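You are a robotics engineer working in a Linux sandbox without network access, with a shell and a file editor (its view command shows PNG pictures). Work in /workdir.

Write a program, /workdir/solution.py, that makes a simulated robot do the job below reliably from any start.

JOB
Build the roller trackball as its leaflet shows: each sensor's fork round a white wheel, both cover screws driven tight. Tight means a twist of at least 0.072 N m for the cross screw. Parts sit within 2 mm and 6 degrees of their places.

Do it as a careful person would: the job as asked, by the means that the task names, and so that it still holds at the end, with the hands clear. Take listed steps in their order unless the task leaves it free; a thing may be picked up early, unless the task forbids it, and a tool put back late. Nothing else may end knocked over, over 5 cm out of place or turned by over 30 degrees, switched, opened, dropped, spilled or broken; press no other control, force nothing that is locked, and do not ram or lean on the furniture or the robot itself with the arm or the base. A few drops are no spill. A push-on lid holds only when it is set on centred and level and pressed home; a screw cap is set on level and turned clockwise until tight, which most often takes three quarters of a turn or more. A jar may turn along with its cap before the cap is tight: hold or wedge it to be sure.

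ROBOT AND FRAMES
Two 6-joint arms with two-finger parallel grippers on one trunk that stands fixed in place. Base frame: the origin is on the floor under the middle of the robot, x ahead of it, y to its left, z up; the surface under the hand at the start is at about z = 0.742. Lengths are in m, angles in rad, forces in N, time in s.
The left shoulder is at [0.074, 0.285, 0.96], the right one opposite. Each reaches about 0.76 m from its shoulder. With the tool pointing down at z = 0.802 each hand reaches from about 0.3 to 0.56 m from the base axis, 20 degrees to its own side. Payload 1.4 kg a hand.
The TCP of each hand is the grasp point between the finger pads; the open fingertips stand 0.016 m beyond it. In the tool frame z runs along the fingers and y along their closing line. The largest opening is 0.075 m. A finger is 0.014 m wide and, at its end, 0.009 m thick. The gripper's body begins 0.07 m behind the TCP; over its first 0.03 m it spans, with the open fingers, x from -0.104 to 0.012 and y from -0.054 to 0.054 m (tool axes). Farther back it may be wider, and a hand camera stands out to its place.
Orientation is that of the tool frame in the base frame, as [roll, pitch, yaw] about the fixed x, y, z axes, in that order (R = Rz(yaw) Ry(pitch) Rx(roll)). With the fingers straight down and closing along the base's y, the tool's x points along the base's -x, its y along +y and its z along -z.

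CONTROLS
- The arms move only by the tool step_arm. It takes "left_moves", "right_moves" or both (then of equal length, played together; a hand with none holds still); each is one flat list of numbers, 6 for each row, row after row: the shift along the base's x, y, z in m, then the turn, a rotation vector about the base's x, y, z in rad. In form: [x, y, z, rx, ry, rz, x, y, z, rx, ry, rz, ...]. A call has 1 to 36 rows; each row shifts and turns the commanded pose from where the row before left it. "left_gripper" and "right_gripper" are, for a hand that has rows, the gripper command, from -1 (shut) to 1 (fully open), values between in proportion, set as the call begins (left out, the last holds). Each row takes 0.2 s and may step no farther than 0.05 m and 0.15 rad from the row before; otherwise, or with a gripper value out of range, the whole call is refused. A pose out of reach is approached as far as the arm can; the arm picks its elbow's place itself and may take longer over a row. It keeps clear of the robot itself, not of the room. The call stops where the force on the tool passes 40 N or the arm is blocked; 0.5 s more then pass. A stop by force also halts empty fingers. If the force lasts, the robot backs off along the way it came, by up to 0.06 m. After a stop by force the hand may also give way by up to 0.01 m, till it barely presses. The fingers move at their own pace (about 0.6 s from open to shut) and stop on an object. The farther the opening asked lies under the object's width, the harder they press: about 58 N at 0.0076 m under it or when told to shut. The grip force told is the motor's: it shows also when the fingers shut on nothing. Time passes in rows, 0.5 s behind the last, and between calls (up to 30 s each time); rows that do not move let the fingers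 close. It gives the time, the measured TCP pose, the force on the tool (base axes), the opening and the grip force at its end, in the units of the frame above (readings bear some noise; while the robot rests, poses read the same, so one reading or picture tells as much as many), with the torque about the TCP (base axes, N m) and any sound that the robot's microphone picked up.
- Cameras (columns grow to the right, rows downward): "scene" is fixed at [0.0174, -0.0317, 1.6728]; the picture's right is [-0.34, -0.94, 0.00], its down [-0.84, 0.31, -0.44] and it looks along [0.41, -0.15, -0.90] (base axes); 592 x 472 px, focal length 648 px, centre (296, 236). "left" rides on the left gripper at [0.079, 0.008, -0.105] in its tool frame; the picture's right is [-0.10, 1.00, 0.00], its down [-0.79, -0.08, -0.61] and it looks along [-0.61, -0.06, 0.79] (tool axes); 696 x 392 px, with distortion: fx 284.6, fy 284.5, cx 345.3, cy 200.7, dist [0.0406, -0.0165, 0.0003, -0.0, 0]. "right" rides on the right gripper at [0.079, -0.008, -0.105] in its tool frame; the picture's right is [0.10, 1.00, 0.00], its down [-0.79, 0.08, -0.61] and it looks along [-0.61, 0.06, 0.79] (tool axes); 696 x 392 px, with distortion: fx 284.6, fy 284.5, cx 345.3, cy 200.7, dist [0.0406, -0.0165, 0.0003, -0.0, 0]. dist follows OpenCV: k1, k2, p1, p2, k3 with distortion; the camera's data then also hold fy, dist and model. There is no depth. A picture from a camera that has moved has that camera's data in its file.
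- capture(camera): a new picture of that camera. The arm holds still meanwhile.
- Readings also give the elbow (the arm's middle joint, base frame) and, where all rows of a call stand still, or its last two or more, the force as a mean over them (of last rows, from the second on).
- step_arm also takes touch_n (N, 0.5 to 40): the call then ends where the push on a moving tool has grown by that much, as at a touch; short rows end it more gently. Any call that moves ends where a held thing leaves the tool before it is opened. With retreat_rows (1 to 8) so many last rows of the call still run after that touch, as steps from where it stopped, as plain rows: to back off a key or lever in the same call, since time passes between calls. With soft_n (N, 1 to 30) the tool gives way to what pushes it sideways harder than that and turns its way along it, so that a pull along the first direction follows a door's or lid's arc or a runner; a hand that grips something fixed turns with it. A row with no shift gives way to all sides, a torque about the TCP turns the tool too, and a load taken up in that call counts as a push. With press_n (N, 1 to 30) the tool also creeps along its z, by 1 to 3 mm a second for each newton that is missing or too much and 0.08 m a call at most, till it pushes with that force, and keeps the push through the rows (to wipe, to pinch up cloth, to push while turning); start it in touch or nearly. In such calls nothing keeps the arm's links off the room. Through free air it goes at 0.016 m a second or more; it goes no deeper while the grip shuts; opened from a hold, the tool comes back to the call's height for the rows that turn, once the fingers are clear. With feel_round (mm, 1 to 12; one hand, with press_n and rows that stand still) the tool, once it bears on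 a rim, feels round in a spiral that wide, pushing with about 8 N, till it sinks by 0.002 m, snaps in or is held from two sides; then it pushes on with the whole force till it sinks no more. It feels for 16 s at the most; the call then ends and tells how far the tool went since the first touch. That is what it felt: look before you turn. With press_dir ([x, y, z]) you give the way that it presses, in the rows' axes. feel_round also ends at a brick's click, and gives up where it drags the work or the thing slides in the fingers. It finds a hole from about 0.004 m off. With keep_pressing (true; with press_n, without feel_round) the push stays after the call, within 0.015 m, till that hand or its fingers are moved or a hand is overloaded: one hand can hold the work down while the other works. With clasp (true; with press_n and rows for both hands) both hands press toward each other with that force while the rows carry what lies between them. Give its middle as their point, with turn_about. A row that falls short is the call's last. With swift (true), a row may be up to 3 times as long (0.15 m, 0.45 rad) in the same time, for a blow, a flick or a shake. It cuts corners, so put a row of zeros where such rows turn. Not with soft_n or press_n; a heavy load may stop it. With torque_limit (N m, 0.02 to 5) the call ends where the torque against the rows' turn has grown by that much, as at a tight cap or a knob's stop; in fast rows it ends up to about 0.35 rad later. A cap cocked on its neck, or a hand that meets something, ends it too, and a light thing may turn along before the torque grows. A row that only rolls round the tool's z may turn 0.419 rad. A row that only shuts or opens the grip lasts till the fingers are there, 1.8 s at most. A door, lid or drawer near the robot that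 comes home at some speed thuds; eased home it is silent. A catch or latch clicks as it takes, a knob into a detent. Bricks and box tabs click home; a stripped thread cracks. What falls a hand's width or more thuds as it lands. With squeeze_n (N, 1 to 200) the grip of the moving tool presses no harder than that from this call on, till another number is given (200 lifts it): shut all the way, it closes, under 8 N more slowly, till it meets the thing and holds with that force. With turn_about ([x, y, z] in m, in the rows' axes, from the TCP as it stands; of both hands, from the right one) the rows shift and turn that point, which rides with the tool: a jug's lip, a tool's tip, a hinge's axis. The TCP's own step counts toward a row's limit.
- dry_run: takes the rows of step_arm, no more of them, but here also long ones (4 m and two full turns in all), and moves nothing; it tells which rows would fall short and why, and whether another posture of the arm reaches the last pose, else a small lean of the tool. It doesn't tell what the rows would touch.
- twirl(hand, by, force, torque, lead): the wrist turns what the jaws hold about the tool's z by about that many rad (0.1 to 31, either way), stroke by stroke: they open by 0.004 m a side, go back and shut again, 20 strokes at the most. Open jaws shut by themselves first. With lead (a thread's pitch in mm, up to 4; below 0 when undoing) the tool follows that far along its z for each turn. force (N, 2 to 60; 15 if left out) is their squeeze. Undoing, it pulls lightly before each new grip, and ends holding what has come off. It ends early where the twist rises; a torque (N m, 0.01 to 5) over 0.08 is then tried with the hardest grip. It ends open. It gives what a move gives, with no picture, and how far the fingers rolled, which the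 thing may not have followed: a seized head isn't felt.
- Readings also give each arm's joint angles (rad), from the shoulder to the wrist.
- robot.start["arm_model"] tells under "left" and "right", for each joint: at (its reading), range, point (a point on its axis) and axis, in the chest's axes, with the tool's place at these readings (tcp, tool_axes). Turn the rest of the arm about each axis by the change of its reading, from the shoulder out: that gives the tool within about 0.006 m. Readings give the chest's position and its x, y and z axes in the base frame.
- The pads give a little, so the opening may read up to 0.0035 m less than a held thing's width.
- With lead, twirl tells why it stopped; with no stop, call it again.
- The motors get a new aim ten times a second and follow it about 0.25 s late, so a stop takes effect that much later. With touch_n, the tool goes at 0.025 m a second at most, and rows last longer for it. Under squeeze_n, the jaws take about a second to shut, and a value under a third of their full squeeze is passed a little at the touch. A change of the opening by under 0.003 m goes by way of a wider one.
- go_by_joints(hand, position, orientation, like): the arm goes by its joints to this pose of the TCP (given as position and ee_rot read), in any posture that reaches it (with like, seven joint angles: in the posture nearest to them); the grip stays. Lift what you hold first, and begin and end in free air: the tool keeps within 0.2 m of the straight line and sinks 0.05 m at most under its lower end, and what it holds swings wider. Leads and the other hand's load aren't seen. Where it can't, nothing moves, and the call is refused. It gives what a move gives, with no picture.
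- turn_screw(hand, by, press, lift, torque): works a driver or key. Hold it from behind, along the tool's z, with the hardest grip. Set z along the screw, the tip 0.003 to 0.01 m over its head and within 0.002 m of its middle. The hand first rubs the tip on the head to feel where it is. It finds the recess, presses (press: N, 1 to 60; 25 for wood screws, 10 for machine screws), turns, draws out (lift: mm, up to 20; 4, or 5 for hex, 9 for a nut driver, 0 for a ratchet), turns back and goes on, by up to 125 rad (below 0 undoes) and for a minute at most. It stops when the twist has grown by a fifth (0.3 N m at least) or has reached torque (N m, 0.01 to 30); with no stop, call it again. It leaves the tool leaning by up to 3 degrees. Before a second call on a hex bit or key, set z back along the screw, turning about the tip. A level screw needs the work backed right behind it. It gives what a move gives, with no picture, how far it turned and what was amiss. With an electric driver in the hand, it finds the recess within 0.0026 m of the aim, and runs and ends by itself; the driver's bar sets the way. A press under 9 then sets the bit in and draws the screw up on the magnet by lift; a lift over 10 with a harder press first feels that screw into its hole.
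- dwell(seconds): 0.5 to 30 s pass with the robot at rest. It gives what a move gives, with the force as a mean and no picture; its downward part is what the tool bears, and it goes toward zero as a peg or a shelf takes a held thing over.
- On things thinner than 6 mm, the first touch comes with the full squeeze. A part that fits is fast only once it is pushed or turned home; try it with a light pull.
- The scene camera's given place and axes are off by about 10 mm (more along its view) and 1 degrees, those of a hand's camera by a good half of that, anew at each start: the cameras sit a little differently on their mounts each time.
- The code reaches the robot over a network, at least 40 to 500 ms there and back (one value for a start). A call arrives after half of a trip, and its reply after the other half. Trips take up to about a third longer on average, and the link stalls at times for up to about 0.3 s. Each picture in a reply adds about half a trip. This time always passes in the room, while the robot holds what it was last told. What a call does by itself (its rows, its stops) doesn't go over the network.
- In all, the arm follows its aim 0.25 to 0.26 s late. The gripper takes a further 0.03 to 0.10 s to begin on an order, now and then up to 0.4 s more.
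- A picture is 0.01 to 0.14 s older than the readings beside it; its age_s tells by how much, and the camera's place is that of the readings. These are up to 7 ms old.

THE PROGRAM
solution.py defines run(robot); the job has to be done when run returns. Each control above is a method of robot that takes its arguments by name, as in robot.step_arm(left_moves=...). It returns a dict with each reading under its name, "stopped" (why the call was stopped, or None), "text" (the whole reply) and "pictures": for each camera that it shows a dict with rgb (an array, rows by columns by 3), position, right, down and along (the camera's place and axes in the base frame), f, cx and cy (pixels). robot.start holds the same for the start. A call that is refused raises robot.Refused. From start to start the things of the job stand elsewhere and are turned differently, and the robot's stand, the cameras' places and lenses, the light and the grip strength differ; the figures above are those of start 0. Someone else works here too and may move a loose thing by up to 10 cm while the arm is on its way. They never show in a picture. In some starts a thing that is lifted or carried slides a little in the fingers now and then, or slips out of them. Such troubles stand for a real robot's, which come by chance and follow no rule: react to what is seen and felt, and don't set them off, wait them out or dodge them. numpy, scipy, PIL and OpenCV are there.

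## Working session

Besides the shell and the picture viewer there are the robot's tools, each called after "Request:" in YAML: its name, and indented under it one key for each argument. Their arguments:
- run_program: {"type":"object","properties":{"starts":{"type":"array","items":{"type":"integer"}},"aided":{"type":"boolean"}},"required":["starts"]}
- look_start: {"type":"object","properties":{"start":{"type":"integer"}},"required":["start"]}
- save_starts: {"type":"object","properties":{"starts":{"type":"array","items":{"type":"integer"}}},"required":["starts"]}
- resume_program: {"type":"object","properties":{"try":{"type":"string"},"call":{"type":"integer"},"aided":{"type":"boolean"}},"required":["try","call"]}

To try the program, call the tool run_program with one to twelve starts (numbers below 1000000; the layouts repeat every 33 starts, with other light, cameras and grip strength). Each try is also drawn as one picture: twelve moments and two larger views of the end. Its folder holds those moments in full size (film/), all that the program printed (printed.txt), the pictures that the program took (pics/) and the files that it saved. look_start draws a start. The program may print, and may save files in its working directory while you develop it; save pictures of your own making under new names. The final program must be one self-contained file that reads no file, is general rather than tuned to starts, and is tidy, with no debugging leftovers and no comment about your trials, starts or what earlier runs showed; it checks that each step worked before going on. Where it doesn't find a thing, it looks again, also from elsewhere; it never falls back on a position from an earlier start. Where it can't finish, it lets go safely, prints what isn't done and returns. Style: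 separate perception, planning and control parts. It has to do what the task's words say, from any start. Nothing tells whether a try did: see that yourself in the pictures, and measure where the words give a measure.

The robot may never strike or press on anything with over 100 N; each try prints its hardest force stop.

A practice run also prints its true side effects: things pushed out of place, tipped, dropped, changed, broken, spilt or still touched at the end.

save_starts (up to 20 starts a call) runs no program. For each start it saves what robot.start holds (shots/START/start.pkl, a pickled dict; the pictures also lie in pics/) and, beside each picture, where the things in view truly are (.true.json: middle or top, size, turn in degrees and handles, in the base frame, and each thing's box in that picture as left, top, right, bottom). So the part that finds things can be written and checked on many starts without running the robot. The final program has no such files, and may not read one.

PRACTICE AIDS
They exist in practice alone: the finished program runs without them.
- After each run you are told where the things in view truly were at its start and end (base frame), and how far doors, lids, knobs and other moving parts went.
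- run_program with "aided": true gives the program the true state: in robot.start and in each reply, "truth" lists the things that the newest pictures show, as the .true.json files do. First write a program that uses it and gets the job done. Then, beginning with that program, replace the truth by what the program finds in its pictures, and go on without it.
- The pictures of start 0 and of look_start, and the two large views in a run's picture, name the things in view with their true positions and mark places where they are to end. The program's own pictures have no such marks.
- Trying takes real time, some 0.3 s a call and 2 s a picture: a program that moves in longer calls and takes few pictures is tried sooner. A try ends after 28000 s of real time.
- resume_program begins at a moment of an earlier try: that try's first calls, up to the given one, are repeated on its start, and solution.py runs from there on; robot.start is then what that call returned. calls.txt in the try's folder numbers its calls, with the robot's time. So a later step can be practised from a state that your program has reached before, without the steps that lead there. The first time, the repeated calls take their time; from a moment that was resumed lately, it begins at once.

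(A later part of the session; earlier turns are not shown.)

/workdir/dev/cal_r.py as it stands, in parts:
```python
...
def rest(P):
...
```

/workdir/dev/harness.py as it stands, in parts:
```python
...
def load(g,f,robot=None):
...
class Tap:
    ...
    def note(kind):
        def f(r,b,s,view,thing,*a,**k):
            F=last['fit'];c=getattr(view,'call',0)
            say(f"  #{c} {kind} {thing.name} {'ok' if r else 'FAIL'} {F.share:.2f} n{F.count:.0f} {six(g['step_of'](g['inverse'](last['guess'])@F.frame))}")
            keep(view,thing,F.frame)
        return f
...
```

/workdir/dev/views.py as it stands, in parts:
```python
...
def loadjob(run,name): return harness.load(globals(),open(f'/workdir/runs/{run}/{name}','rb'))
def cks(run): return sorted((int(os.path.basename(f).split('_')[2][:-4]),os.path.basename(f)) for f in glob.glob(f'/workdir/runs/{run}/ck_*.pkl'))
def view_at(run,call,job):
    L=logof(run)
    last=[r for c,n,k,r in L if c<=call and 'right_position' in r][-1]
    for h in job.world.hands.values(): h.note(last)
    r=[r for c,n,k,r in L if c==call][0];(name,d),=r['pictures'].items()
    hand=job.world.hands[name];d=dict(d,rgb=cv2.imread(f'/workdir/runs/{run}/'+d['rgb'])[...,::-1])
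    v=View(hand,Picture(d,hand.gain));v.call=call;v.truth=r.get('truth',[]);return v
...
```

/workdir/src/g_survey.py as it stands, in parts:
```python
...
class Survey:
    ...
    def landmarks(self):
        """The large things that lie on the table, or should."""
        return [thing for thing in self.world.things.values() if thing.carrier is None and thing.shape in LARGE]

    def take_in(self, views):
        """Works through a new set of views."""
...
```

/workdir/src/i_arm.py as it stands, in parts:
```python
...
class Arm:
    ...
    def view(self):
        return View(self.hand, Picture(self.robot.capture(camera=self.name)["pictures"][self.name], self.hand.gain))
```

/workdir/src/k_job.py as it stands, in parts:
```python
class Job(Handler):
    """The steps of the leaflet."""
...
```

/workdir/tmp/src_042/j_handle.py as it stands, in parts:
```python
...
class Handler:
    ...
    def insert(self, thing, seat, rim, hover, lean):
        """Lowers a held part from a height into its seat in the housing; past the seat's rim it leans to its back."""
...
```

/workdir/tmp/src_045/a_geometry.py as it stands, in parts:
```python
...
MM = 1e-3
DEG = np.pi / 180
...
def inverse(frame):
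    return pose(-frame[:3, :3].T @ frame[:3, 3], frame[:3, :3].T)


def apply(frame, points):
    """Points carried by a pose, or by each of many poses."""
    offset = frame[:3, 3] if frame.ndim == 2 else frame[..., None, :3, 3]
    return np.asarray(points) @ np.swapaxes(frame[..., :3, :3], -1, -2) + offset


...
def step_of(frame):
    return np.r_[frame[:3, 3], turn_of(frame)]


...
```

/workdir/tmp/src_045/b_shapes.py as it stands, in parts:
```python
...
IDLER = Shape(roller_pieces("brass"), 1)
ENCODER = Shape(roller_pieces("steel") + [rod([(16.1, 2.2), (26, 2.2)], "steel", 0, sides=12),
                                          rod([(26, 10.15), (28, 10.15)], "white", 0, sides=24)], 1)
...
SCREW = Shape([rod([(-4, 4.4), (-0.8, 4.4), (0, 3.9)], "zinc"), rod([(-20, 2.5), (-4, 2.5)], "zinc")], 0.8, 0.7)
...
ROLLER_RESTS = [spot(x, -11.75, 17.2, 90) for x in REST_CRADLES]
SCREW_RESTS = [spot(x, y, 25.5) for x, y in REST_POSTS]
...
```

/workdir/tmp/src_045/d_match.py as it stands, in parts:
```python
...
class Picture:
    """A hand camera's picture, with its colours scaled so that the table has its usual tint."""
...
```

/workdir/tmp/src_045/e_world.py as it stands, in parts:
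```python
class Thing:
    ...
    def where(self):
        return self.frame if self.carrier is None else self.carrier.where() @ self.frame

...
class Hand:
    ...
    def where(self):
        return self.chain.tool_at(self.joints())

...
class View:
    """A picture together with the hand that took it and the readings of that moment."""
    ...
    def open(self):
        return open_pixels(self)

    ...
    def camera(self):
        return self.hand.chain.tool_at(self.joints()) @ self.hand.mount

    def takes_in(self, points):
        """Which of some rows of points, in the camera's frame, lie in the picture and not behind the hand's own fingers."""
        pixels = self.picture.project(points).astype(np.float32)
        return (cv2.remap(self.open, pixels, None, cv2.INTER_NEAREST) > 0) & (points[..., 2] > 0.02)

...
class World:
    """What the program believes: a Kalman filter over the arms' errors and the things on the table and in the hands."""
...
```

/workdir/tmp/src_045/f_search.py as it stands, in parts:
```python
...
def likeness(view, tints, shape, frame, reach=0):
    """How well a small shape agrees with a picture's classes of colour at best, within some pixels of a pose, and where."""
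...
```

View /workdir/tmp/v.png

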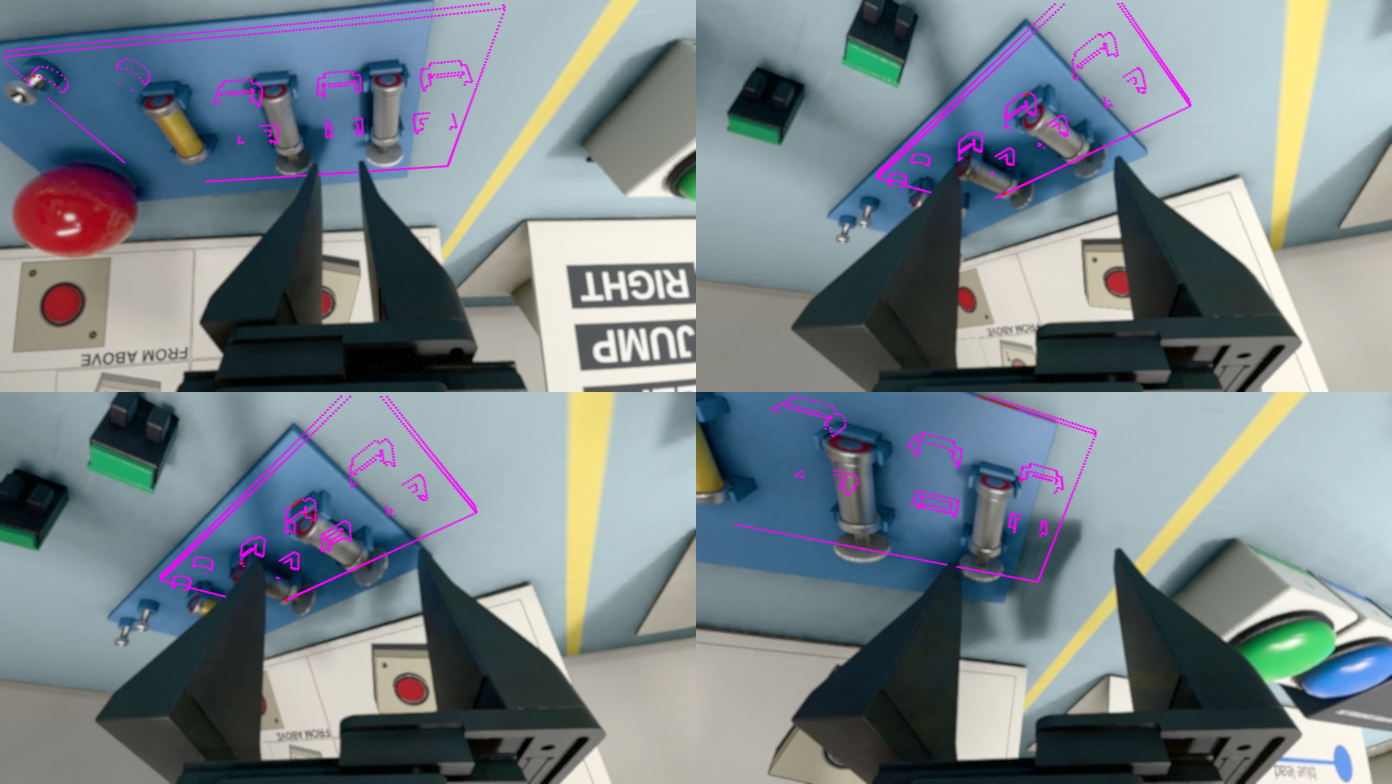

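```bash
cd /workdir; cat tmp/pics.py | head -12; python tmp/pics.py 046_start155 25,28,31 0.66; for s in runs/046_*; do echo -n "$(basename $s | cut -c10-): "; grep -E "^  #(2[3-9]|3[01]) obs" $s/trace.txt | awk '{printf "%s %s %s %s | ", $1,substr($3,1,5),$4,$5}'; echo; done; sed -n '/^def work_area/,/^def white_b/p;/^def propose_large/,/^def propose_small/p' src/f_search.py
```

```text
import sys,pickle,cv2,numpy as np
run=sys.argv[1];cs=[int(c) for c in sys.argv[2].split(',')];sc=float(sys.argv[3]) if len(sys.argv)>3 else 1
roi=[int(v) for v in sys.argv[4].split(',')] if len(sys.argv)>4 else None
S,L=pickle.load(open(f'/workdir/runs/{run}/log.pkl','rb'));ims=[]
for c,n,k,r in L:
    if c in cs and n=='capture':
        for p in r['pictures'].values():
            im=cv2.imread(f'/workdir/runs/{run}/'+p['rgb']) if isinstance(p['rgb'],str) else cv2.imdecode(p['rgb'],1)[...,::-1]
            if roi: im=im[roi[1]:roi[3],roi[0]:roi[2]]
            im=cv2.resize((255*(im/255.)**.75).astype(np.uint8),None,fx=sc,fy=sc,interpolation=cv2.INTER_CUBIC);cv2.putText(im,f'#{c}',(2,14),0,.5,(0,255,255),1);ims.append(im)
h=max(i.shape[0] for i in ims);w=max(i.shape[1] for i in ims);cols=max(1,min(len(ims),1500//w));rows=-(-len(ims)//cols);M=np.zeros((rows*h,cols*w,3),np.uint8)
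for k,i in enumerate(ims): M[k//cols*h:k//cols*h+i.shape[0],k%cols*w:k%cols*w+i.shape[1]]=i
145: #25 housi ok 0.75 | #25 cover ok 0.77 | #25 rest ok 0.62 | #25 screw ok 0.67 | #28 housi ok 0.73 | #28 rest ok 0.64 | #28 screw ok 0.77 | #31 rest ok 0.62 | 
146: #25 housi ok 0.69 | #25 cover ok 0.80 | #25 screw ok 0.75 | #28 housi ok 0.71 | #28 cover ok 0.76 | #28 rest ok 0.69 | #28 screw ok 0.61 | #31 housi ok 0.70 | #31 rest ok 0.67 | 
147: #25 housi ok 0.63 | #25 cover ok 0.77 | #25 screw ok 0.80 | #28 housi ok 0.62 | #28 cover ok 0.72 | #28 rest FAIL 0.53 | #28 screw ok 0.64 | #31 housi ok 0.64 | #31 rest ok 0.55 | 
150: #25 cover ok 0.83 | #25 screw ok 0.79 | #28 housi ok 0.79 | #28 cover ok 0.78 | #28 rest ok 0.67 | #28 screw ok 0.84 | #31 cover ok 0.88 | #31 rest ok 0.68 | 
152: #25 cover ok 0.56 | #25 screw ok 0.56 | #28 housi ok 0.67 | #28 rest ok 0.60 | #28 screw FAIL 0.47 | #31 rest FAIL 0.54 | 
155: #28 cover FAIL 0.54 | 
158: #25 cover ok 0.72 | #25 rest FAIL 0.49 | #28 housi ok 0.73 | #28 cover ok 0.76 | #28 rest FAIL 0.47 | #31 rest FAIL 0.50 | 
159: #25 housi ok 0.70 | #25 cover ok 0.80 | #25 screw ok 0.73 | #28 housi ok 0.79 | #28 cover ok 0.76 | #28 rest ok 0.57 | #28 screw ok 0.70 | #31 rest ok 0.61 | 
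160: #25 housi ok 0.83 | #25 cover ok 0.81 | #25 rest ok 0.67 | #25 screw ok 0.80 | #28 housi ok 0.80 | #28 cover ok 0.78 | #28 rest ok 0.65 | #28 screw ok 0.64 | #31 rest ok 0.64 | 
162: #25 housi ok 0.87 | #25 screw ok 0.84 | #28 housi ok 0.83 | #28 cover ok 0.83 | #28 rest ok 0.73 | #28 screw ok 0.80 | #31 cover ok 0.79 | #31 rest ok 0.71 | 
163: #25 housi ok 0.74 | #25 cover ok 0.76 | #25 screw ok 0.84 | #28 housi ok 0.72 | #28 cover ok 0.72 | #28 rest ok 0.63 | #28 screw ok 0.72 | #31 rest ok 0.60 | 
164: #25 housi ok 0.86 | #25 cover ok 0.84 | #25 screw ok 0.91 | #28 housi ok 0.74 | #28 cover ok 0.76 | #28 rest ok 0.63 | #28 screw ok 0.74 | #31 rest ok 0.64 | 
def work_area(view):
    """The colours that a picture shows in the middle of the table."""
    rgb = chart_of(view, view.picture.rgb * view.open[..., None], 0)
    rows, columns = CHART.cells([(0.22, -0.5), (0.5, 0.3)])
    rgb = rgb[slice(*rows), slice(*columns)]
    return rgb[rgb.min(2) > 0.15]


def white_balance(views):
def propose_large(view, shape, lying):
    """Poses at which a large shape's colours agree with the picture, the best first."""
    points, expected, weights = sketch(shape)
    chart = chart_of(view, view.tints, apply(lying, points)[:, 2].mean())
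    layers = {tint: cv2.blur(np.float32(AGREEMENT[tint, chart]), (3, 3))[::2, ::2] for tint in set(expected)}
    half = int(np.linalg.norm(points[:, :2], axis=1).max() / (2 * CHART.cell)) + 1
    yaws, scores = np.arange(0, 360, 7.5) * DEG, []
    for yaw in yaws:
        cells = np.rint(apply(turn(z=yaw), points)[:, :2] / (2 * CHART.cell)).astype(int) + half
        scores.append(0)
        for tint, layer in layers.items():
            kernel = np.zeros((2 * half + 1,) * 2, np.float32)
            np.add.at(kernel, tuple(cells[expected == tint].T), weights[expected == tint])
            scores[-1] = scores[-1] + cv2.filter2D(layer, -1, kernel, borderType=cv2.BORDER_CONSTANT)
    scores, found = np.array(scores), []
    floor = max(0.42, 0.75 * scores.max())
    while len(found) < 4 and scores.max() > floor:
        index, row, column = np.unravel_index(scores.argmax(), scores.shape)
        scores[np.abs(wrap(yaws - yaws[index])) < 0.7, max(row - 10, 0):row + 11, max(column - 10, 0):column + 11] = 0
        frame = flat(*CHART.places((2 * row, 2 * column)), yaws[index])
        for step in (5, 5, 2.5, 2.5):
            tries = [frame @ spot(x, y, 0, 0.7 * yaw) for x, y, yaw in itertools.product((0, -step, step), repeat=3)]
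            frame = tries[agreement(view, shape, np.array(tries) @ lying).argmax()]
        found.append(frame @ lying)
    return found


def propose_small(view, tints, tint, height, areas):
```

View /workdir/tmp/v.png

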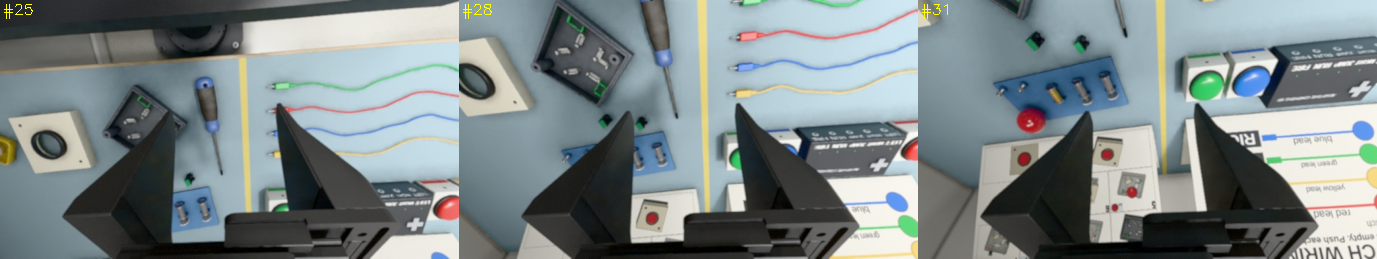

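```bash
cd /workdir; cat > tmp/surv.py <<'E'
"""replays the first survey of runs"""
import sys;sys.path.insert(0,'/workdir/dev')
from views import *
import time
def first(run,last=31):
    S,L=pickle.load(open(f'/workdir/runs/{run}/log.pkl','rb'))
    class R: start=S[0]
    job=Job(R);views=[]
    for c,n,k,r in L:
        if 'right_position' in r:
            for h in job.world.hands.values(): h.note(r)
        if n=='capture':
            (name,d),=r['pictures'].items();h=job.world.hands[name]
            d=dict(d,rgb=cv2.imread(f'/workdir/runs/{run}/'+d['rgb'])[...,::-1] if isinstance(d['rgb'],str) else cv2.imdecode(d['rgb'],1))
            v=View(h,Picture(d,h.gain));v.call=c;views.append(v)
            if len(views)==9: break
    return job,views
if __name__=='__main__':
  six=lambda v:(v/np.array([MM]*3+[DEG]*3)).round(1).tolist()
  for run in sys.argv[2:]:
    job,views=first(run);W=job.world;om=World.match
    def m(s,view,thing,spread,start=None,reach=3):
        f=om(s,view,thing,spread,start,reach)
        if view.hand.name in sys.argv[1] and (':' not in sys.argv[1] or thing.name in sys.argv[1]): print(view.call,thing.name[:7],'obs' if thing in s.slots else 'try',f'{f.share:.2f} n{f.count:.0f}',six(step_of(inverse(thing.where())@view.camera()@f.frame)))
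        return f
    World.match=m;t=time.time()
    job.survey.take_in(views);World.match=om
    print(run,f'{time.time()-t:.0f}s','lost',[t.name for t in job.survey.landmarks() if t.lost],[''.join(sorted(t.name[0] for t in v.seen)) for v in views],{n:(h.mount_spread is not None,(h.errors[:6]*1e3).round().astype(int).tolist()) for n,h in W.hands.items()})
E
python tmp/surv.py left 046_start155 | cut -c1-330; python tmp/surv.py right,left:screwdriver 046_start158 | cut -c1-330
```

```text
25 housing try 0.44 n496 [4.3, -3.4, 3.5, -0.1, -1.2, -2.6]
25 housing try 0.16 n177 [-4.5, -1.9, 5.8, -0.2, 0.8, -0.5]
25 housing try 0.27 n336 [0.6, 3.9, 4.0, 0.8, -0.2, -0.9]
25 housing try 0.31 n370 [-1.3, -4.0, 3.8, -0.8, -0.0, -0.7]
25 cover try 0.55 n414 [-16.9, -4.7, 15.2, 4.7, -0.3, 0.1]
25 cover try 0.32 n244 [5.2, -11.3, 9.1, -0.4, 1.6, 0.1]
25 cover try 0.55 n418 [16.7, 4.6, 15.1, -4.8, 0.3, 0.1]
25 cover try 0.32 n244 [-5.2, 11.5, 9.3, 0.4, -1.6, 0.1]
25 screwdr try 0.53 n224 [-1.2, 0.9, 3.5, 0.2, -0.9, 0.3]
25 screwdr try 0.17 n71 [4.5, 4.2, -9.4, -0.1, -1.4, 0.6]
28 housing try 0.37 n630 [3.6, -1.0, -3.3, -0.5, 0.1, 0.4]
28 housing try 0.26 n429 [0.5, -2.2, 1.3, -0.4, -0.2, 1.5]
28 housing try 0.25 n443 [-6.3, 3.1, -2.5, 1.2, 0.2, 2.5]
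28 housing try 0.24 n438 [-0.3, 1.7, 0.7, -0.3, -0.5, 1.7]
28 cover try 0.71 n361 [-10.2, 1.5, 8.3, -6.2, 1.6, 0.9]
28 cover try 0.71 n361 [10.2, -1.5, 8.3, 6.2, -1.6, 0.9]
28 cover try 0.49 n244 [-5.0, -5.3, 12.4, -1.3, -3.3, -2.0]
28 cover try 0.49 n243 [5.0, 5.3, 12.4, 1.3, 3.3, -2.0]
28 cover obs 0.54 n264 [21.8, 1.2, 10.8, 3.8, -1.8, -4.2]
28 rest try 0.03 n35 [-9.6, 1.2, -5.4, 0.2, 1.3, 0.2]
28 rest try 0.04 n61 [-31.8, -10.6, 9.3, -0.3, 2.9, 2.3]
28 rest try 0.08 n42 [-2.4, 10.0, -8.1, 0.9, -0.4, -2.2]
28 screwdr try 0.60 n204 [-7.4, 2.6, 20.0, -0.6, -0.4, -0.8]
28 screwdr try 0.09 n42 [13.1, 16.4, -1.0, 1.9, -1.6, 0.2]
28 screwdr try 0.13 n44 [-2.7, 11.1, -4.6, 1.0, 0.7, 1.9]
28 screwdr try 0.11 n40 [-9.4, -15.6, -11.2, -0.5, 1.5, -4.6]
31 rest try 0.18 n263 [9.2, -5.5, -4.8, -0.1, -0.9, 0.1]
31 rest try 0.22 n345 [-2.4, -3.8, 6.8, 0.0, -0.1, -0.5]
31 rest try 0.17 n264 [3.4, -3.6, 7.6, 0.3, -0.3, -0.6]
31 rest try 0.19 n272 [10.5, -6.2, -8.5, 0.3, -0.8, 1.8]
046_start155 31s lost [] ['c', 'chr', 'r', 'r', 'chrs', 'chs', '', '', ''] {'left': (True, [0, 0, 0, 0, 0, 0]), 'right': (True, [3, 0, -10, -48, -27, 28])}
5 screwdr try 0.13 n54 [9.5, 2.9, 0.8, 0.2, -0.0, 0.0]
5 screwdr try 0.11 n39 [-16.5, -12.9, -1.7, -0.3, 0.0, -2.2]
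5 screwdr try 0.07 n28 [2.4, 8.7, -0.2, 0.0, 0.0, -0.4]
5 screwdr try 0.12 n50 [-10.7, 10.4, -0.1, 0.1, 0.1, -1.4]
8 screwdr try 0.09 n45 [-5.2, -3.0, 0.0, -0.0, 0.0, -0.5]
8 screwdr try 0.08 n22 [-8.6, -12.5, -0.5, -0.1, 0.0, -2.7]
8 screwdr try 0.13 n54 [-2.3, 2.8, 0.1, 0.0, 0.1, -1.4]
8 screwdr try 0.04 n14 [-0.6, 1.3, -0.0, -0.0, 0.0, -1.3]
11 screwdr try 0.12 n50 [-3.8, -0.9, -0.1, -0.0, 0.1, -2.4]
14 screwdr try 0.07 n24 [-3.1, -9.2, 0.0, -0.1, 0.1, 3.0]
14 screwdr try 0.12 n47 [0.8, 1.5, 0.0, 0.0, 0.0, -3.3]
14 screwdr try 0.07 n28 [0.4, -1.7, 0.0, -0.0, -0.0, -0.7]
14 screwdr try 0.08 n35 [3.6, 0.1, 0.1, -0.0, 0.0, -0.4]
17 screwdr try 0.08 n25 [-0.9, -3.6, -0.0, 0.0, -0.0, -0.4]
17 screwdr try 0.07 n21 [5.5, -4.1, 0.2, 0.0, 0.0, 1.4]
17 screwdr try 0.12 n46 [-0.2, -4.3, 0.2, -0.0, 0.0, 1.4]
17 screwdr try 0.22 n90 [-2.2, -17.0, -1.7, -0.1, -0.0, -1.4]
20 screwdr try 0.38 n163 [-1.2, 9.8, -0.1, -0.0, -0.0, 2.2]
20 screwdr try 0.13 n44 [1.6, 1.1, 0.0, -0.0, -0.0, 0.5]
20 screwdr try 0.15 n64 [0.1, 12.6, -0.1, 0.1, -0.0, -3.2]
20 screwdr try 0.15 n57 [8.4, -0.9, 0.3, 0.0, -0.0, 2.0]
25 screwdr try 0.47 n199 [-0.6, -3.6, 0.5, 0.0, -0.0, 0.5]
25 screwdr try 0.08 n35 [-2.0, 0.7, -0.2, 0.0, -0.0, -0.4]
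25 screwdr try 0.08 n33 [-2.0, -4.1, -0.2, -0.0, 0.0, 1.0]
25 screwdr try 0.02 n8 [-0.2, 14.2, 0.3, 0.1, 0.1, -0.6]
28 screwdr try 0.08 n33 [4.0, -0.7, -0.2, 0.0, -0.1, 1.1]
28 screwdr try 0.03 n10 [4.2, -5.8, 0.2, 0.0, 0.0, 1.6]
28 screwdr try 0.13 n51 [0.9, 4.0, 0.2, 0.0, -0.0, -0.6]
28 screwdr try 0.07 n24 [4.8, 1.0, 0.0, 0.0, 0.0, 0.8]
31 screwdr try 0.14 n25 [4.3, 1.7, -1.4, -0.0, -0.3, -0.8]
31 screwdr try 0.16 n57 [1.1, 6.8, -1.2, 0.2, 0.1, 2.0]
31 screwdr try 0.15 n72 [5.5, -13.0, -4.9, -0.7, -0.0, -1.6]
31 screwdr try 0.06 n26 [-5.8, -2.0, -2.8, -0.3, 0.3, -1.7]
5 screwdr try 0.09 n29 [-14.6, -2.9, -3.6, -0.1, 0.6, 2.1]
5 screwdr try 0.09 n45 [-2.8, 7.4, 0.1, 0.3, 0.0, 0.5]
5 screwdr try 0.10 n41 [7.0, 7.1, 2.7, 0.1, -0.4, -0.9]
5 screwdr try 0.04 n13 [-4.0, -13.6, -3.4, -0.7, 0.4, -0.4]
8 screwdr try 0.08 n32 [2.2, 1.7, -1.7, 0.1, -0.4, -0.8]
8 screwdr try 0.12 n51 [-3.4, 2.6, 1.3, 0.2, 0.1, -0.3]
8 screwdr try 0.05 n17 [-6.2, -9.4, -1.9, -0.5, 0.3, -2.2]
8 screwdr try 0.07 n20 [6.4, 8.0, 3.6, 0.2, -0.3, 2.8]
11 screwdr try 0.06 n26 [-2.8, -4.0, -0.9, -0.3, 0.1, 0.5]
14 screwdr try 0.06 n20 [-7.4, -8.8, 5.3, -0.7, 0.8, 1.6]
14 screwdr try 0.05 n21 [4.2, 13.9, -4.2, 0.6, 0.3, -3.1]
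14 screwdr try 0.11 n45 [0.6, 3.0, 0.7, 0.2, 0.1, -2.7]
14 screwdr try 0.10 n43 [2.5, -0.2, 0.8, -0.1, -0.0, 1.0]
17 screwdr try 0.07 n21 [0.0, -3.7, -1.4, -0.1, 0.2, -2.2]
17 screwdr try 0.22 n94 [-6.6, -13.3, -5.0, -0.6, -0.0, -3.8]
17 screwdr try 0.08 n25 [2.0, -5.3, -1.3, -0.4, -0.1, -0.9]
17 screwdr try 0.10 n39 [9.4, 0.6, 3.7, -0.4, -0.6, 0.5]
20 screwdr try 0.43 n184 [-1.2, 0.3, -1.0, -0.0, 0.2, -3.0]
20 screwdr try 0.13 n42 [2.5, -0.8, 0.2, -0.0, -0.1, 0.4]
25 screwdr try 0.47 n198 [-0.4, -4.0, 0.3, -0.1, -0.1, 0.1]
25 screwdr try 0.07 n29 [1.1, -2.1, -0.7, -0.1, -0.1, 0.2]
25 screwdr try 0.09 n37 [-4.1, -3.4, 1.0, -0.2, 0.2, 0.4]
25 screwdr try 0.04 n16 [-5.5, 14.7, -3.6, 0.7, 0.6, -0.2]
28 screwdr try 0.08 n34 [2.3, -2.0, -1.5, -0.1, -0.3, -1.3]
28 screwdr try 0.02 n7 [-2.2, -5.0, -0.3, -0.2, 0.1, 2.3]
28 screwdr try 0.13 n51 [-1.9, 7.0, 1.8, 0.3, -0.1, 1.3]
28 screwdr try 0.04 n15 [-8.6, -8.7, 2.3, -0.6, 0.2, 1.8]
31 screwdr try 0.14 n26 [5.1, -2.6, -2.8, -0.3, -0.6, -0.5]
31 screwdr try 0.15 n53 [3.0, 9.7, -0.8, 0.4, -0.1, 1.4]
31 screwdr try 0.16 n76 [1.9, -15.9, -6.5, -1.1, 0.2, 1.0]
31 screwdr try 0.06 n28 [-0.2, 2.2, 0.5, 0.1, -0.0, -2.0]
046_start158 45s lost ['screwdriver'] ['ch', 'chr', 'r', 'r', 'chr', 'chr', 'c', 'ch', ''] {'left': (True, [8, -14, 6, -20, 17, 6]), 'right': (True, [-22, 5, -8, 0, -43, -1])}
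```

```bash
cd /workdir; for s in 146 150 163 145; do echo == $s; grep -E "identify.*screw|^!!" runs/046_start$s/trace.txt | grep -A5 -m1 "screw 2 is not" | cut -c1-190; done; for s in 155 152 164; do echo == $s; grep -E "identify.*roller|^!!" runs/046_start$s/trace.txt | head -4 | cut -c1-190; done; sed -n '/^def tints_of/,/^def propose_large/p' src/f_search.py; sed -n 1,13p src/f_search.py
```

```text
== 146
!! #326 put the screws in: the screw 2 is not where it was expected
  #329 identify [ 510.7 -186.6  762. ] screw 2 x1 0.96 - e0.81 [524.7 -194.1 746.4 32.4 94.0 -27.8] | 0.93 - e0.74 [525.2 -193.2 746.7 14.8 96.2 -12.1]
  #332 identify [ 520.1 -190.5  747.5] screw 2 x2 0.87 - e0.63 [510.7 -186.2 766.2 4.0 -0.5 -92.7] | 0.71 L e0.16 [520.3 -206.8 747.4 115.3 7.8 -130.3]
  #336 identify [ 511.4 -185.3  759.4] screw 2 x2 0.87 - e0.40 [511.3 -188.9 771.2 -3.5 -6.3 -92.7] | 0.70 - e0.87 [507.9 -192.9 747.2 -107.5 17.2 125.7]
!! #345 put the screws in: the screw 1 is not where it was expected
  #349 identify [ 512.7 -144.6  762. ] screw 1 x1 1.05 - e1.10 [517.5 -133.6 746.4 81.1 37.7 -106.5] | 1.01 - e1.00 [520.0 -129.8 746.1 -46.7 83.1 46.4]
== 150
!! #312 put the screws in: the screw 2 is not where it was expected
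  #316 identify [496.4 -71.3 762. ] screw 2 x1 0.80 - e0.45 [494.7 -71.0 767.0 2.7 7.8 -86.5] | 0.64 L e0.28 [549.5 -86.7 747.4 109.5 17.2 -124.1]
  #319 identify [494.3 -70.4 761.5] screw 2 x2 0.85 - e0.48 [495.6 -71.6 767.2 4.8 -0.7 -86.5] | 0.66 - e0.97 [492.0 -60.7 745.7 99.7 35.8 -104.2]
  #322 identify [495.9 -71.  760.7] screw 2 x2 0.73 - e0.40 [495.4 -72.0 769.3 -3.3 -0.9 -86.4] | 0.69 - e0.23 [489.3 -72.3 747.3 118.7 5.3 -129.5]
  #356 identify [504.7 -83.3 747. ] screw 2 x1 1.06 - e1.36 [490.8 -53.0 745.1 -88.9 60.7 80.1] | 0.97 - e0.90 [491.6 -52.6 745.0 -76.2 71.4 69.2]
  #359 identify [492.8 -58.4 745.6] screw 2 x2 1.06 - e1.20 [492.8 -72.3 747.4 45.9 69.5 -64.7] | 0.82 - e0.56 [487.8 -71.9 746.3 -122.1 7.0 127.1]
== 163
!! #381 put the screws in: the screw 2 is not where it was expected
  #385 identify [ 478.4 -125.9  762. ] screw 2 x1 0.92 - e0.62 [489.6 -132.0 746.6 -113.7 -0.9 139.4] | 0.90 - e0.63 [493.1 -132.7 746.8 20.9 81.0 -24.5]
  #388 identify [ 495.2 -132.   745.4] screw 2 x2 0.93 - e0.93 [473.0 -122.7 747.4 96.9 26.4 -120.4] | 0.91 - e0.97 [471.6 -120.8 747.3 -106.1 14.8 119.3]
  #392 identify [ 477.8 -119.9  746.2] screw 2 x2 0.96 - e0.88 [477.1 -132.6 748.1 -100.4 16.1 127.9] | 0.91 - e0.40 [477.5 -136.9 747.3 68.9 61.8 -75.0]
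!! #418 put the screws in: there is no room or reach to move the screw 2
!! #418 put the screws in: there is no room or reach to move the screw 2
== 145
!! #377 put the screws in: the screw 2 is not where it was expected
  #381 identify [456.3 -71.6 762. ] screw 2 x1 1.05 - e0.84 [455.6 -69.2 762.4 2.8 -2.8 -89.9] | 0.71 L e0.34 [485.8 -88.1 747.6 1.8 82.9 -1.8]
  #384 identify [455.6 -64.8 750.4] screw 2 x2 0.96 - e0.47 [455.8 -72.0 766.2 3.2 -7.4 -88.6] | 0.78 - e0.53 [463.0 -78.1 750.3 3.4 85.8 -8.7]
!! #418 put the screws in: the screw 2 is not where it was expected
  #422 identify [455.4 -69.2 762. ] screw 2 x1 1.01 - e0.69 [455.5 -67.2 759.3 2.8 -9.3 -88.8] | 0.67 L e0.31 [488.1 -88.7 747.4 2.6 83.0 -2.7]
  #425 identify [456. -65. 750.] screw 2 x2 0.98 - e0.58 [456.3 -71.6 763.9 1.0 -13.2 -88.7] | 0.77 - e0.63 [462.7 -76.3 746.2 12.8 87.8 -16.2]
== 155
!! #64 fit the encoder rollers: the encoder roller 2 is not where it was expected
  #69 identify [524.4  24.9 762. ] encoder roller 2 x1 1.01 - e0.67 [526.9 26.9 757.7 -2.3 -1.0 7.8] | 0.99 - e0.66 [523.7 24.9 760.2 0.3 0.4 8.7]
  #72 identify [530.7  26.5 759.2] encoder roller 2 x2 0.95 - e0.47 [526.3 37.6 750.1 -3.0 -1.9 5.9] | 0.92 - e0.48 [524.5 24.7 759.0 1.5 -0.9 8.3]
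  #77 identify [530.   26.2 759.3] encoder roller 2 x2 0.69 - e0.16 [540.6 23.4 751.4 1.3 -3.7 16.2] | 0.67 - e0.13 [524.5 26.6 757.8 -1.7 1.5 8.7]
== 152
!! #83 fit the encoder rollers: the encoder roller 1 is not where it was expected
  #89 identify [504.9 -31.5 762. ] encoder roller 1 x1 0.97 - e0.56 [506.6 -29.0 759.3 0.4 -0.7 2.7] | 0.96 - e0.56 [506.3 -29.1 759.8 1.0 -0.2 2.9]
  #92 identify [512.1 -28.8 759.6] encoder roller 1 x2 0.76 - e0.22 [506.7 -27.4 759.5 -0.3 -1.1 3.1] | 0.75 - e0.18 [509.1 -18.2 748.5 -1.0 -0.9 4.6]
!! #228 set the ball in: the ball is not where it was expected
== 164
!! #144 fit the idler roller: the idler roller is not where it was expected
  #148 identify [509.    5.9 762. ] idler roller x1 0.99 - e0.71 [519.3 12.4 752.3 4.6 1.4 -177.1] | 0.99 - e0.70 [519.2 12.3 752.4 1.3 -2.9 3.1]
  #151 identify [515.2   9.9 755.4] idler roller x2 0.99 - e0.61 [509.6 4.7 760.6 -4.8 0.3 5.8] | 0.87 - e0.38 [510.5 20.6 750.1 -6.6 0.3 178.1]
!! #306 set the ball in: the ball is not where it was expected
def tints_of(view):
    """Sorts the pixels of a picture from high up into a few classes of colour."""
    rgb = work_area(view) / COLOURS["table"]
    plain = rgb[np.abs(np.log(rgb / rgb[:, 1:2])).max(1) < 0.05, 1]
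    table = COLOURS["table"] * (np.percentile(plain, 60) if len(plain) > 50 else 1.0)
    level = np.log(cv2.GaussianBlur(view.picture.rgb, (0, 0), 0.7) / table + 0.15)
    light, red, blue = level[..., 1], level[..., 0] - level[..., 1], level[..., 2] - level[..., 1]
    tints = np.select([view.open == 0, red > 0.55, (red < -0.18) & (blue < -0.15), (blue > 0.13) & (red < -0.06),
                       (red > 0.07) & (blue > -0.35) & (light > np.where(blue < -0.09, -0.5, 0.15)),
                       light < -0.8, np.abs(blue) > 0.16,
                       red > 0.04 + 0.04 * np.clip(light + 0.4, 0, 0.5)],
                      [UNSEEN, RED, GREEN, BLUE, PALE, DARK, OTHER, DARK], BARE)
    return tints.astype(np.uint8)


@functools.lru_cache(maxsize=None)
def sketch(shape):
    """A shape from above: points on it and round it, their classes of colour, and their weights."""
    low, high = shape.corners.min(0) - 14 * MM, shape.corners.max(0) + 14 * MM
    places = np.array(list(itertools.product(*(np.arange(low[k], high[k], 3.5 * MM) for k in (0, 1)))))
    depth, piece, _ = shape.cast(50 * UP, unit(np.c_[places, np.full(len(places), -50)]))
    tints = np.array([TINTS.get(shape.materials[index], OTHER) if index >= 0 else BARE for index in piece])
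    heights = 50 - depth[piece >= 0]
    gaps, nearest = cKDTree(places[piece >= 0]).query(places)
    keep = (tints != OTHER) & ((piece >= 0) | ((gaps > 6 * MM) & (gaps < 13 * MM)))
    weights = np.bincount(tints[keep])[tints[keep]] ** -0.5
    return np.c_[places, heights[nearest]][keep], tints[keep], weights / weights.sum()


def agreement(view, shape, frames):
    """How well a picture's colours agree with a shape at each of some poses."""
    points, expected, weights = sketch(shape)
    local = apply(inverse(view.camera()) @ np.array(frames), points)
    seen = cv2.remap(view.tints, view.picture.project(local).astype(np.float32), None, cv2.INTER_NEAREST)
    return AGREEMENT[expected, seen] @ weights


def propose_large(view, shape, lying):
UNSEEN, BARE, DARK, PALE, BLUE, GREEN, RED, OTHER = range(8)
TINTS = dict(grey=DARK, black=DARK, ring=DARK, rubber=DARK, chrome=DARK, cream=PALE, white=PALE, blue=BLUE,
             handle=BLUE, green=GREEN, red=RED)
AGREEMENT = np.maximum(np.eye(8), 0.1)
AGREEMENT[BARE, BARE + 1:] = AGREEMENT[BARE + 1:, BARE] = -0.3
AGREEMENT[:, UNSEEN] = 0.2
# From close by: how each class that is seen suits the one expected; round a small thing there may be shadows and other things.
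CLOSE_TINTS = dict(black=DARK, zinc=DARK, green=GREEN, red=RED, seal=RED)
LIKENESS = {tint: np.float32(row) for tint, row in {
    BARE: (0, 1, 0.6, 0.5, 1, -1, 0, 0.5), DARK: (0, -0.3, 1, 0.3, 0, -1, 0.3, 0), GREEN: (0, -1, -1, -1, -1, 1, -1, 0.3),
    RED: (0, -1, 0.2, -0.3, -1, -1, 1, 0), OTHER: (0, -0.3, 1, 1, -0.5, -1, 0.6, 1)}.items()}
```

```bash
cd /workdir; cat > tmp/t94.py <<'E'
import sys;sys.path.insert(0,'/workdir/dev')
from views import *
R={}
for run in ['046_start145','046_start146','046_start147','046_start150','046_start152','046_start163','046_start164']:
    F=harness.load(globals(),open(f'/workdir/runs/{run}/fits.pkl','rb'));job=loadjob(run,cks(run)[2][1]);rest=job.things['rest'].where()
    ok={int(l.split()[0][1:]) for l in open(f'/workdir/runs/{run}/trace.txt') if ' obs rest ok' in l}
    F=[f for f in F if f['name']=='rest' and f['call'] in ok and f['call']>33 and np.linalg.norm(f['frame'][:3,3])<0.24]
    for f in F[::2]:
        v=view_at(run,f['call'],job)
        for shape,frame in zip((ENCODER,ENCODER,IDLER,SCREW,SCREW),ROLLER_RESTS+SCREW_RESTS):
            P=f['frame']@frame
            if v.takes_in(apply(P,shape.points)[None]).mean()<0.9: continue
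            p=(rest@frame)[:3,3];key='screw' if shape is SCREW else 'roller'
            near=[t for t in v.truth if (key in t['name'] or (key=='roller' and 'wheel' in t['name'])) and 'driver' not in t['name'] and 'rest' not in t['name'] and np.linalg.norm(np.array(t['centre'])[:2]-p[:2])<0.022 and t['centre'][2]<0.765]
            R.setdefault((key,len(near)>0),[]).append(likeness(v,v.tints,shape,P,2)[0])
for k,x in R.items(): print(k,len(x),np.percentile(x,[0,2,10,50,90,98,100]).round(2))
E
python tmp/t94.py
```

```text
('roller', True) 55 [0.56 0.56 0.65 0.76 0.8  0.83 0.87]
('screw', True) 94 [0.57 0.6  0.65 0.71 0.76 0.83 0.86]
('roller', False) 74 [-0.1  -0.1  -0.08 -0.02  0.17  0.35  0.55]
('screw', False) 5 [0.51 0.51 0.52 0.54 0.56 0.56 0.56]
```

```bash
cd /workdir; grep -E "STROKE|^!!|^== 8" runs/046_start145/trace.txt | sed -n '/== 8/,$p' | sed -E 's/\] [0-9-]+\[.*\] ([0-9-]+\[[^]]*\]) head/] .. \1 head/' | cut -c1-175 | awk 'NR<30 || NR%6==0' | head -48
```

```text
== 8 drive the screws tight (call 478, t 1099, real 1781)
  #531 STROKE False aimed [2.8 2.3 9.1] .. -7[ 3.2 -3.9 0.8] head [-41.   41.   52.7] open 28.7 [(0.784, -135.0), (0.785, -170.0)]
  #545 STROKE False aimed [2.1 2.  7.8] .. -8[ 2.8 -3.9 0.6] head [-41.   41.   52.4] open 28.7 [(0.784, 46.0), (0.785, -170.0)]
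  #559 STROKE False aimed [1.2 0.9 5.7] .. -11[ 2.9 -3.8 0.8] head [-41.   41.   51.9] open 28.7 [(0.784, -133.0), (0.785, -170.0)]
  #572 STROKE False aimed [1.  0.2 4.5] .. -9[ 2.9 -4.1 0.6] head [-41.   41.   51.5] open 28.7 [(0.783, 49.0), (0.785, -170.0)]
  #585 STROKE False aimed [1.7 1.2 7.5] .. -6[ 3. -4.5 0.7] head [-41.   41.   51.2] open 28.7 [(0.783, -132.0), (0.785, -170.0)]
  #598 STROKE False aimed [2.1 1.8 7.7] .. -8[ 3.3 -4.9 0.7] head [-41.   41.   50.7] open 28.7 [(0.782, 50.0), (0.785, -170.0)]
  #611 STROKE False aimed [1.7 1.  5.2] .. -8[ 3.4 -4.8 0.8] head [-41.   41.   50.3] open 28.7 [(0.782, -132.0), (0.785, -170.0)]
  #624 STROKE False aimed [1.9 1.2 6.9] .. -8[ 3.3 -5.3 0.6] head [-41.   41.   49.8] open 28.7 [(0.782, 48.0), (0.785, -170.0)]
  #644 STROKE False aimed [1.7 1.6 7.2] .. -10[ 3.5 -5.3 0.8] head [-41.   41.   49.4] open 28.7 [(0.781, -132.0), (0.785, -170.0)]
  #663 STROKE False aimed [1.4 1.1 6.8] .. -9[ 3.6 -5.3 0.7] head [-41.   41.   49.2] open 28.7 [(0.781, 48.0), (0.785, -170.0)]
  #682 STROKE False aimed [1.5 0.6 5.5] .. -9[ 3.2 -4.8 0.6] head [-41.   41.   48.9] open 28.7 [(0.78, -131.0), (0.785, -170.0)]
  #701 STROKE False aimed [2.  1.6 8.1] .. -9[ 3.2 -5.  0.6] head [-41.   41.   48.3] open 28.7 [(0.78, 48.0), (0.785, -170.0)]
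  #712 STROKE True aimed [2.  1.4 6.5] .. -8[0.9 2.2 0.8] head [-41.   41.   48.2] open 28.7 [(0.78, 13.0), (0.785, -170.0)]
  #735 STROKE False aimed [ 2.6  3.5 10.8] .. -11[ 1.4 -1.8 -0.1] head [ 41.  -41.   52.3] open 28.7 [(0.78, 13.0), (0.784, 58.0)]
  #748 STROKE False aimed [1.7 1.9 7.4] .. -9[ 1.7 -1.5 0. ] head [ 41.  -41.   51.6] open 28.7 [(0.78, 13.0), (0.784, -119.0)]
  #763 STROKE False aimed [1.8 1.7 6.7] .. -12[ 1.3 -1.5 0.4] head [ 41.  -41.   51.2] open 28.7 [(0.78, 13.0), (0.784, 62.0)]
  #779 STROKE False aimed [0.7 2.  5.1] .. -11[ 1.4 -1.9 0.6] head [ 41. -41.  51.] open 28.7 [(0.78, 13.0), (0.783, -116.0)]
  #787 STROKE False aimed [1.5 2.7 8.3] .. -3[-3.2 -3.4 -4.4] head [ 41. -41.  51.] open 28.7 [(0.78, 13.0), (0.783, -116.0)]
  #794 STROKE False aimed [1.3 2.6 7.6] .. -2[-4.2 -3.1 -4.7] head [ 41. -41.  51.] open 28.7 [(0.78, 13.0), (0.783, -116.0)]
  #801 STROKE False aimed [1.1 0.6 7. ] .. -4[-3.4 -5.3 -4.6] head [ 41. -41.  51.] open 28.7 [(0.78, 13.0), (0.783, -116.0)]
  #808 STROKE False aimed [3.1 3.1 8.1] .. -2[-1.7 -4.2 -4.8] head [ 41. -41.  51.] open 28.7 [(0.78, 13.0), (0.783, -116.0)]
  #815 STROKE False aimed [-0.   2.   7.9] .. -4[-5.1 -4.4 -4.9] head [ 41. -41.  51.] open 28.7 [(0.78, 13.0), (0.783, -116.0)]
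  #838 STROKE False aimed [0.9 1.9 6.5] .. -4[-3.3 -3.7 -4.9] head [ 41. -41.  51.] open 28.7 [(0.78, 13.0), (0.783, -116.0)]
  #847 STROKE False aimed [0.7 2.9 8. ] .. -3[-3.4 -3.4 -4.6] head [ 41. -41.  51.] open 28.7 [(0.78, 13.0), (0.783, -116.0)]
  #854 STROKE False aimed [1.5 0.6 6.9] .. -2[-3.4 -5. -4.7] head [ 41. -41.  51.] open 28.7 [(0.78, 13.0), (0.783, -116.0)]
  #861 STROKE False aimed [2.9 3.4 8.1] .. -1[-2.1 -3.1 -4.7] head [ 41. -41.  51.] open 28.7 [(0.78, 13.0), (0.783, -116.0)]
  #867 STROKE False aimed [-0.3  1.2  7. ] .. -1[-4.9 -4. -4.7] head [ 41. -41.  51.] open 28.7 [(0.78, 13.0), (0.783, -116.0)]
  #888 STROKE False aimed [2.2 2.1 7.6] .. -0[-3. -3.2 -4.2] head [ 41. -41.  51.] open 28.7 [(0.78, 13.0), (0.783, -116.0)]
  #894 STROKE False aimed [0.7 2.4 7.3] .. -1[-3. -4.1 -4.3] head [ 41. -41.  51.] open 28.7 [(0.78, 13.0), (0.783, -116.0)]
  #947 STROKE False aimed [2.6 1.6 8.9] .. 0[-2.3 -4.3 -3.9] head [ 41. -41.  51.] open 28.7 [(0.78, 13.0), (0.783, -116.0)]
  #1003 STROKE False aimed [2.4 3.6 7.9] .. -4[-2.1 -1.9 -3.4] head [ 41. -41.  51.] open 28.7 [(0.78, 13.0), (0.783, -116.0)]
  #1060 STROKE False aimed [-0.1  2.8  9.1] .. -3[-4.6 -3.6 -3.1] head [ 41. -41.  51.] open 28.7 [(0.78, 13.0), (0.783, -116.0)]
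  #1108 STROKE False aimed [0.2 1.6 7.7] .. 2[-4.1 -4.2 -3.2] head [ 41. -41.  51.] open 28.7 [(0.78, 13.0), (0.783, -116.0)]
  #1180 STROKE False aimed [2.5 1.9 7.9] .. -3[-2.3 -3.7 -3.3] head [ 41. -41.  51.] open 28.7 [(0.78, 13.0), (0.783, -116.0)]
  #1237 STROKE False aimed [1.2 3.2 8.2] .. -2[-3.6 -2.7 -3.1] head [ 41. -41.  51.] open 28.7 [(0.78, 13.0), (0.783, -116.0)]
  #1297 STROKE False aimed [2.8 2.  9.9] .. -6[-2.3 -4.4 -2.9] head [ 41. -41.  51.] open 28.7 [(0.78, 13.0), (0.783, -116.0)]
  #1370 STROKE False aimed [ 4.   4.2 11.2] .. -4[-2.1 -3.1 -3. ] head [ 41. -41.  51.] open 28.7 [(0.78, 13.0), (0.783, -116.0)]
  #1427 STROKE False aimed [3.2 3.7 9.1] .. -3[-2.6 -1.8 -3.1] head [ 41. -41.  51.] open 28.7 [(0.78, 13.0), (0.783, -116.0)]
  #1491 STROKE False aimed [ 1.9  3.2 11.7] .. -4[-5.1 -4.5 -3.7] head [ 41. -41.  51.] open 28.7 [(0.78, 13.0), (0.783, -116.0)]
```

```bash
cd /workdir; t(){ echo "== $1 #$2"; grep -B$3 -A1 "^!! #$2 " runs/046_start$1/trace.txt | grep -v " obs " | cut -c1-170; }; t 159 347 9; t 160 326 7; t 160 412 14; grep -A12 "^!! #412 " runs/046_start160/trace.txt | grep -E "screwdriver|!!" | cut -c1-120 | head -5;  grep "^!!" runs/046_start160/trace.txt | tail -3 | cut -c1-120
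```

```text
== 159 #347
  #343 SIDE screw 1 FAIL in tool [0.0 -0.0 -0.0 0.0 0.0 0.0] vs housing [0.0 0.0 0.0 0.0 0.0 0.0]
  #344 r move1 err [0.7 -0.3 0.3 0.0 -0.1 0.2] at [256.9 -19.8 815.9]
  #345 r move1 err [-0.1 -0.1 -0.1 0.0 0.0 -0.2] at [256.1 -19.6 815.7]
  #346 r move10 err [0.4 0.4 -0.4 -0.0 -0.0 0.0] at [256.  -20.  808.6]
#347 SHORT ['row 7 (row 7: the arm would meet the other arm; short by 0.004 m and 0.0 rad)']
!! #347 put the screws in: right hand out of reach, approached as far as the arm can: row 7 (row 7: the arm would meet the other arm; short by 0.004 m and 0.0 rad)
   in fit_all > fit_one_of > run > push_home > slide > follow > send
== 160 #326
  #320 r move1 err [1.2 -0.1 0.1 0.0 -0.2 0.0] at [286.2   9.2 819.4]
  #321 r move1 err [-0.3 -1.6 0.2 -0.4 -0.0 0.0] at [284.9   7.7 819.7]
  #322 r move1 err [0.8 1.1 -0.5 0.2 -0.2 0.1] at [285.7  10.5 818.9]
  #323 r move1 err [0.4 0.5 0.0 0.1 0.1 0.1] at [285.3   9.8 819.3]
  #324 r move1 err [0.5 0.3 -0.0 0.1 -0.1 -0.1] at [285.5   9.7 819.4]
  #325 r move10 err [-0.3 0.2 0.7 -0.1 0.1 -0.1] at [284.6   9.  812.7]
#326 SHORT ['row 1 (row 1: the arm would meet the other arm; short by 0.003 m and 0.0 rad)']
!! #326 put the screws in: right hand out of reach, approached as far as the arm can: row 1 (row 1: the arm would meet the other arm; short by 0.003 m and 0.0 rad)
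   in fit_all > fit_one_of > run > push_home > slide > follow > send
== 160 #412
  seats screw 1: 0.70 n30 | 0.82 n36 | 0.84 n29 | 0.75 n26
== 8 drive the screws tight (call 399, t 821, real 1420)
  take screwdriver left tool z [-0.2, 0.02, -0.98] x [-0.98, 0.09, 0.2]
  #401 r move17 err [0.5 0.6 0.4 0.1 -0.4 0.0] at [ 260.5 -339.4  980.4]
  #403 l move16 err [-0.1 1.1 -1.5 0.2 0.1 0.0] at [256.6  99.6 797. ]
  #405 l move9 err [-0.3 -0.7 0.6 -0.0 -0.1 0.3] at [256.1  97.8 764.2]
  #407 l move1 err [-0.3 -0.2 0.0 -0.1 0.0 -0.1] at [256.   98.2 763.8]
  #408 jaws 0 -> 25.7 52.4N
  #409 l move9 err [-0.4 -0.0 -0.7 -0.0 -0.0 0.0] at [255.6  97.9 798.2]
  #410 held screwdriver 0.68 n181 | 0.68 n178 -> [0.4 -0.0 0.0 -0.0 -0.2 0.2]
#412 step_arm: stopped in row 9 (left hand): the held thing left the tool; the commanded pose is now the measured one {'time': 845.4, "left joints allow a turn about the 
!! #412 drive the screws tight: stopped in row 9 (left hand): the held thing left the tool; the commanded pose is now the measured one
   in drive_screws > pass_over > travel > follow > send
!! #412 drive the screws tight: stopped in row 9 (left hand): the held thing left the tool; the commanded pose is now th
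!! #448 drive the screws tight: there is no room or reach to move the screwdriver
!! #448 drive the screws tight: there is no room or reach to move the screwdriver
!! #448 drive the screws tight: there is no room or reach to move the screwdriver
```

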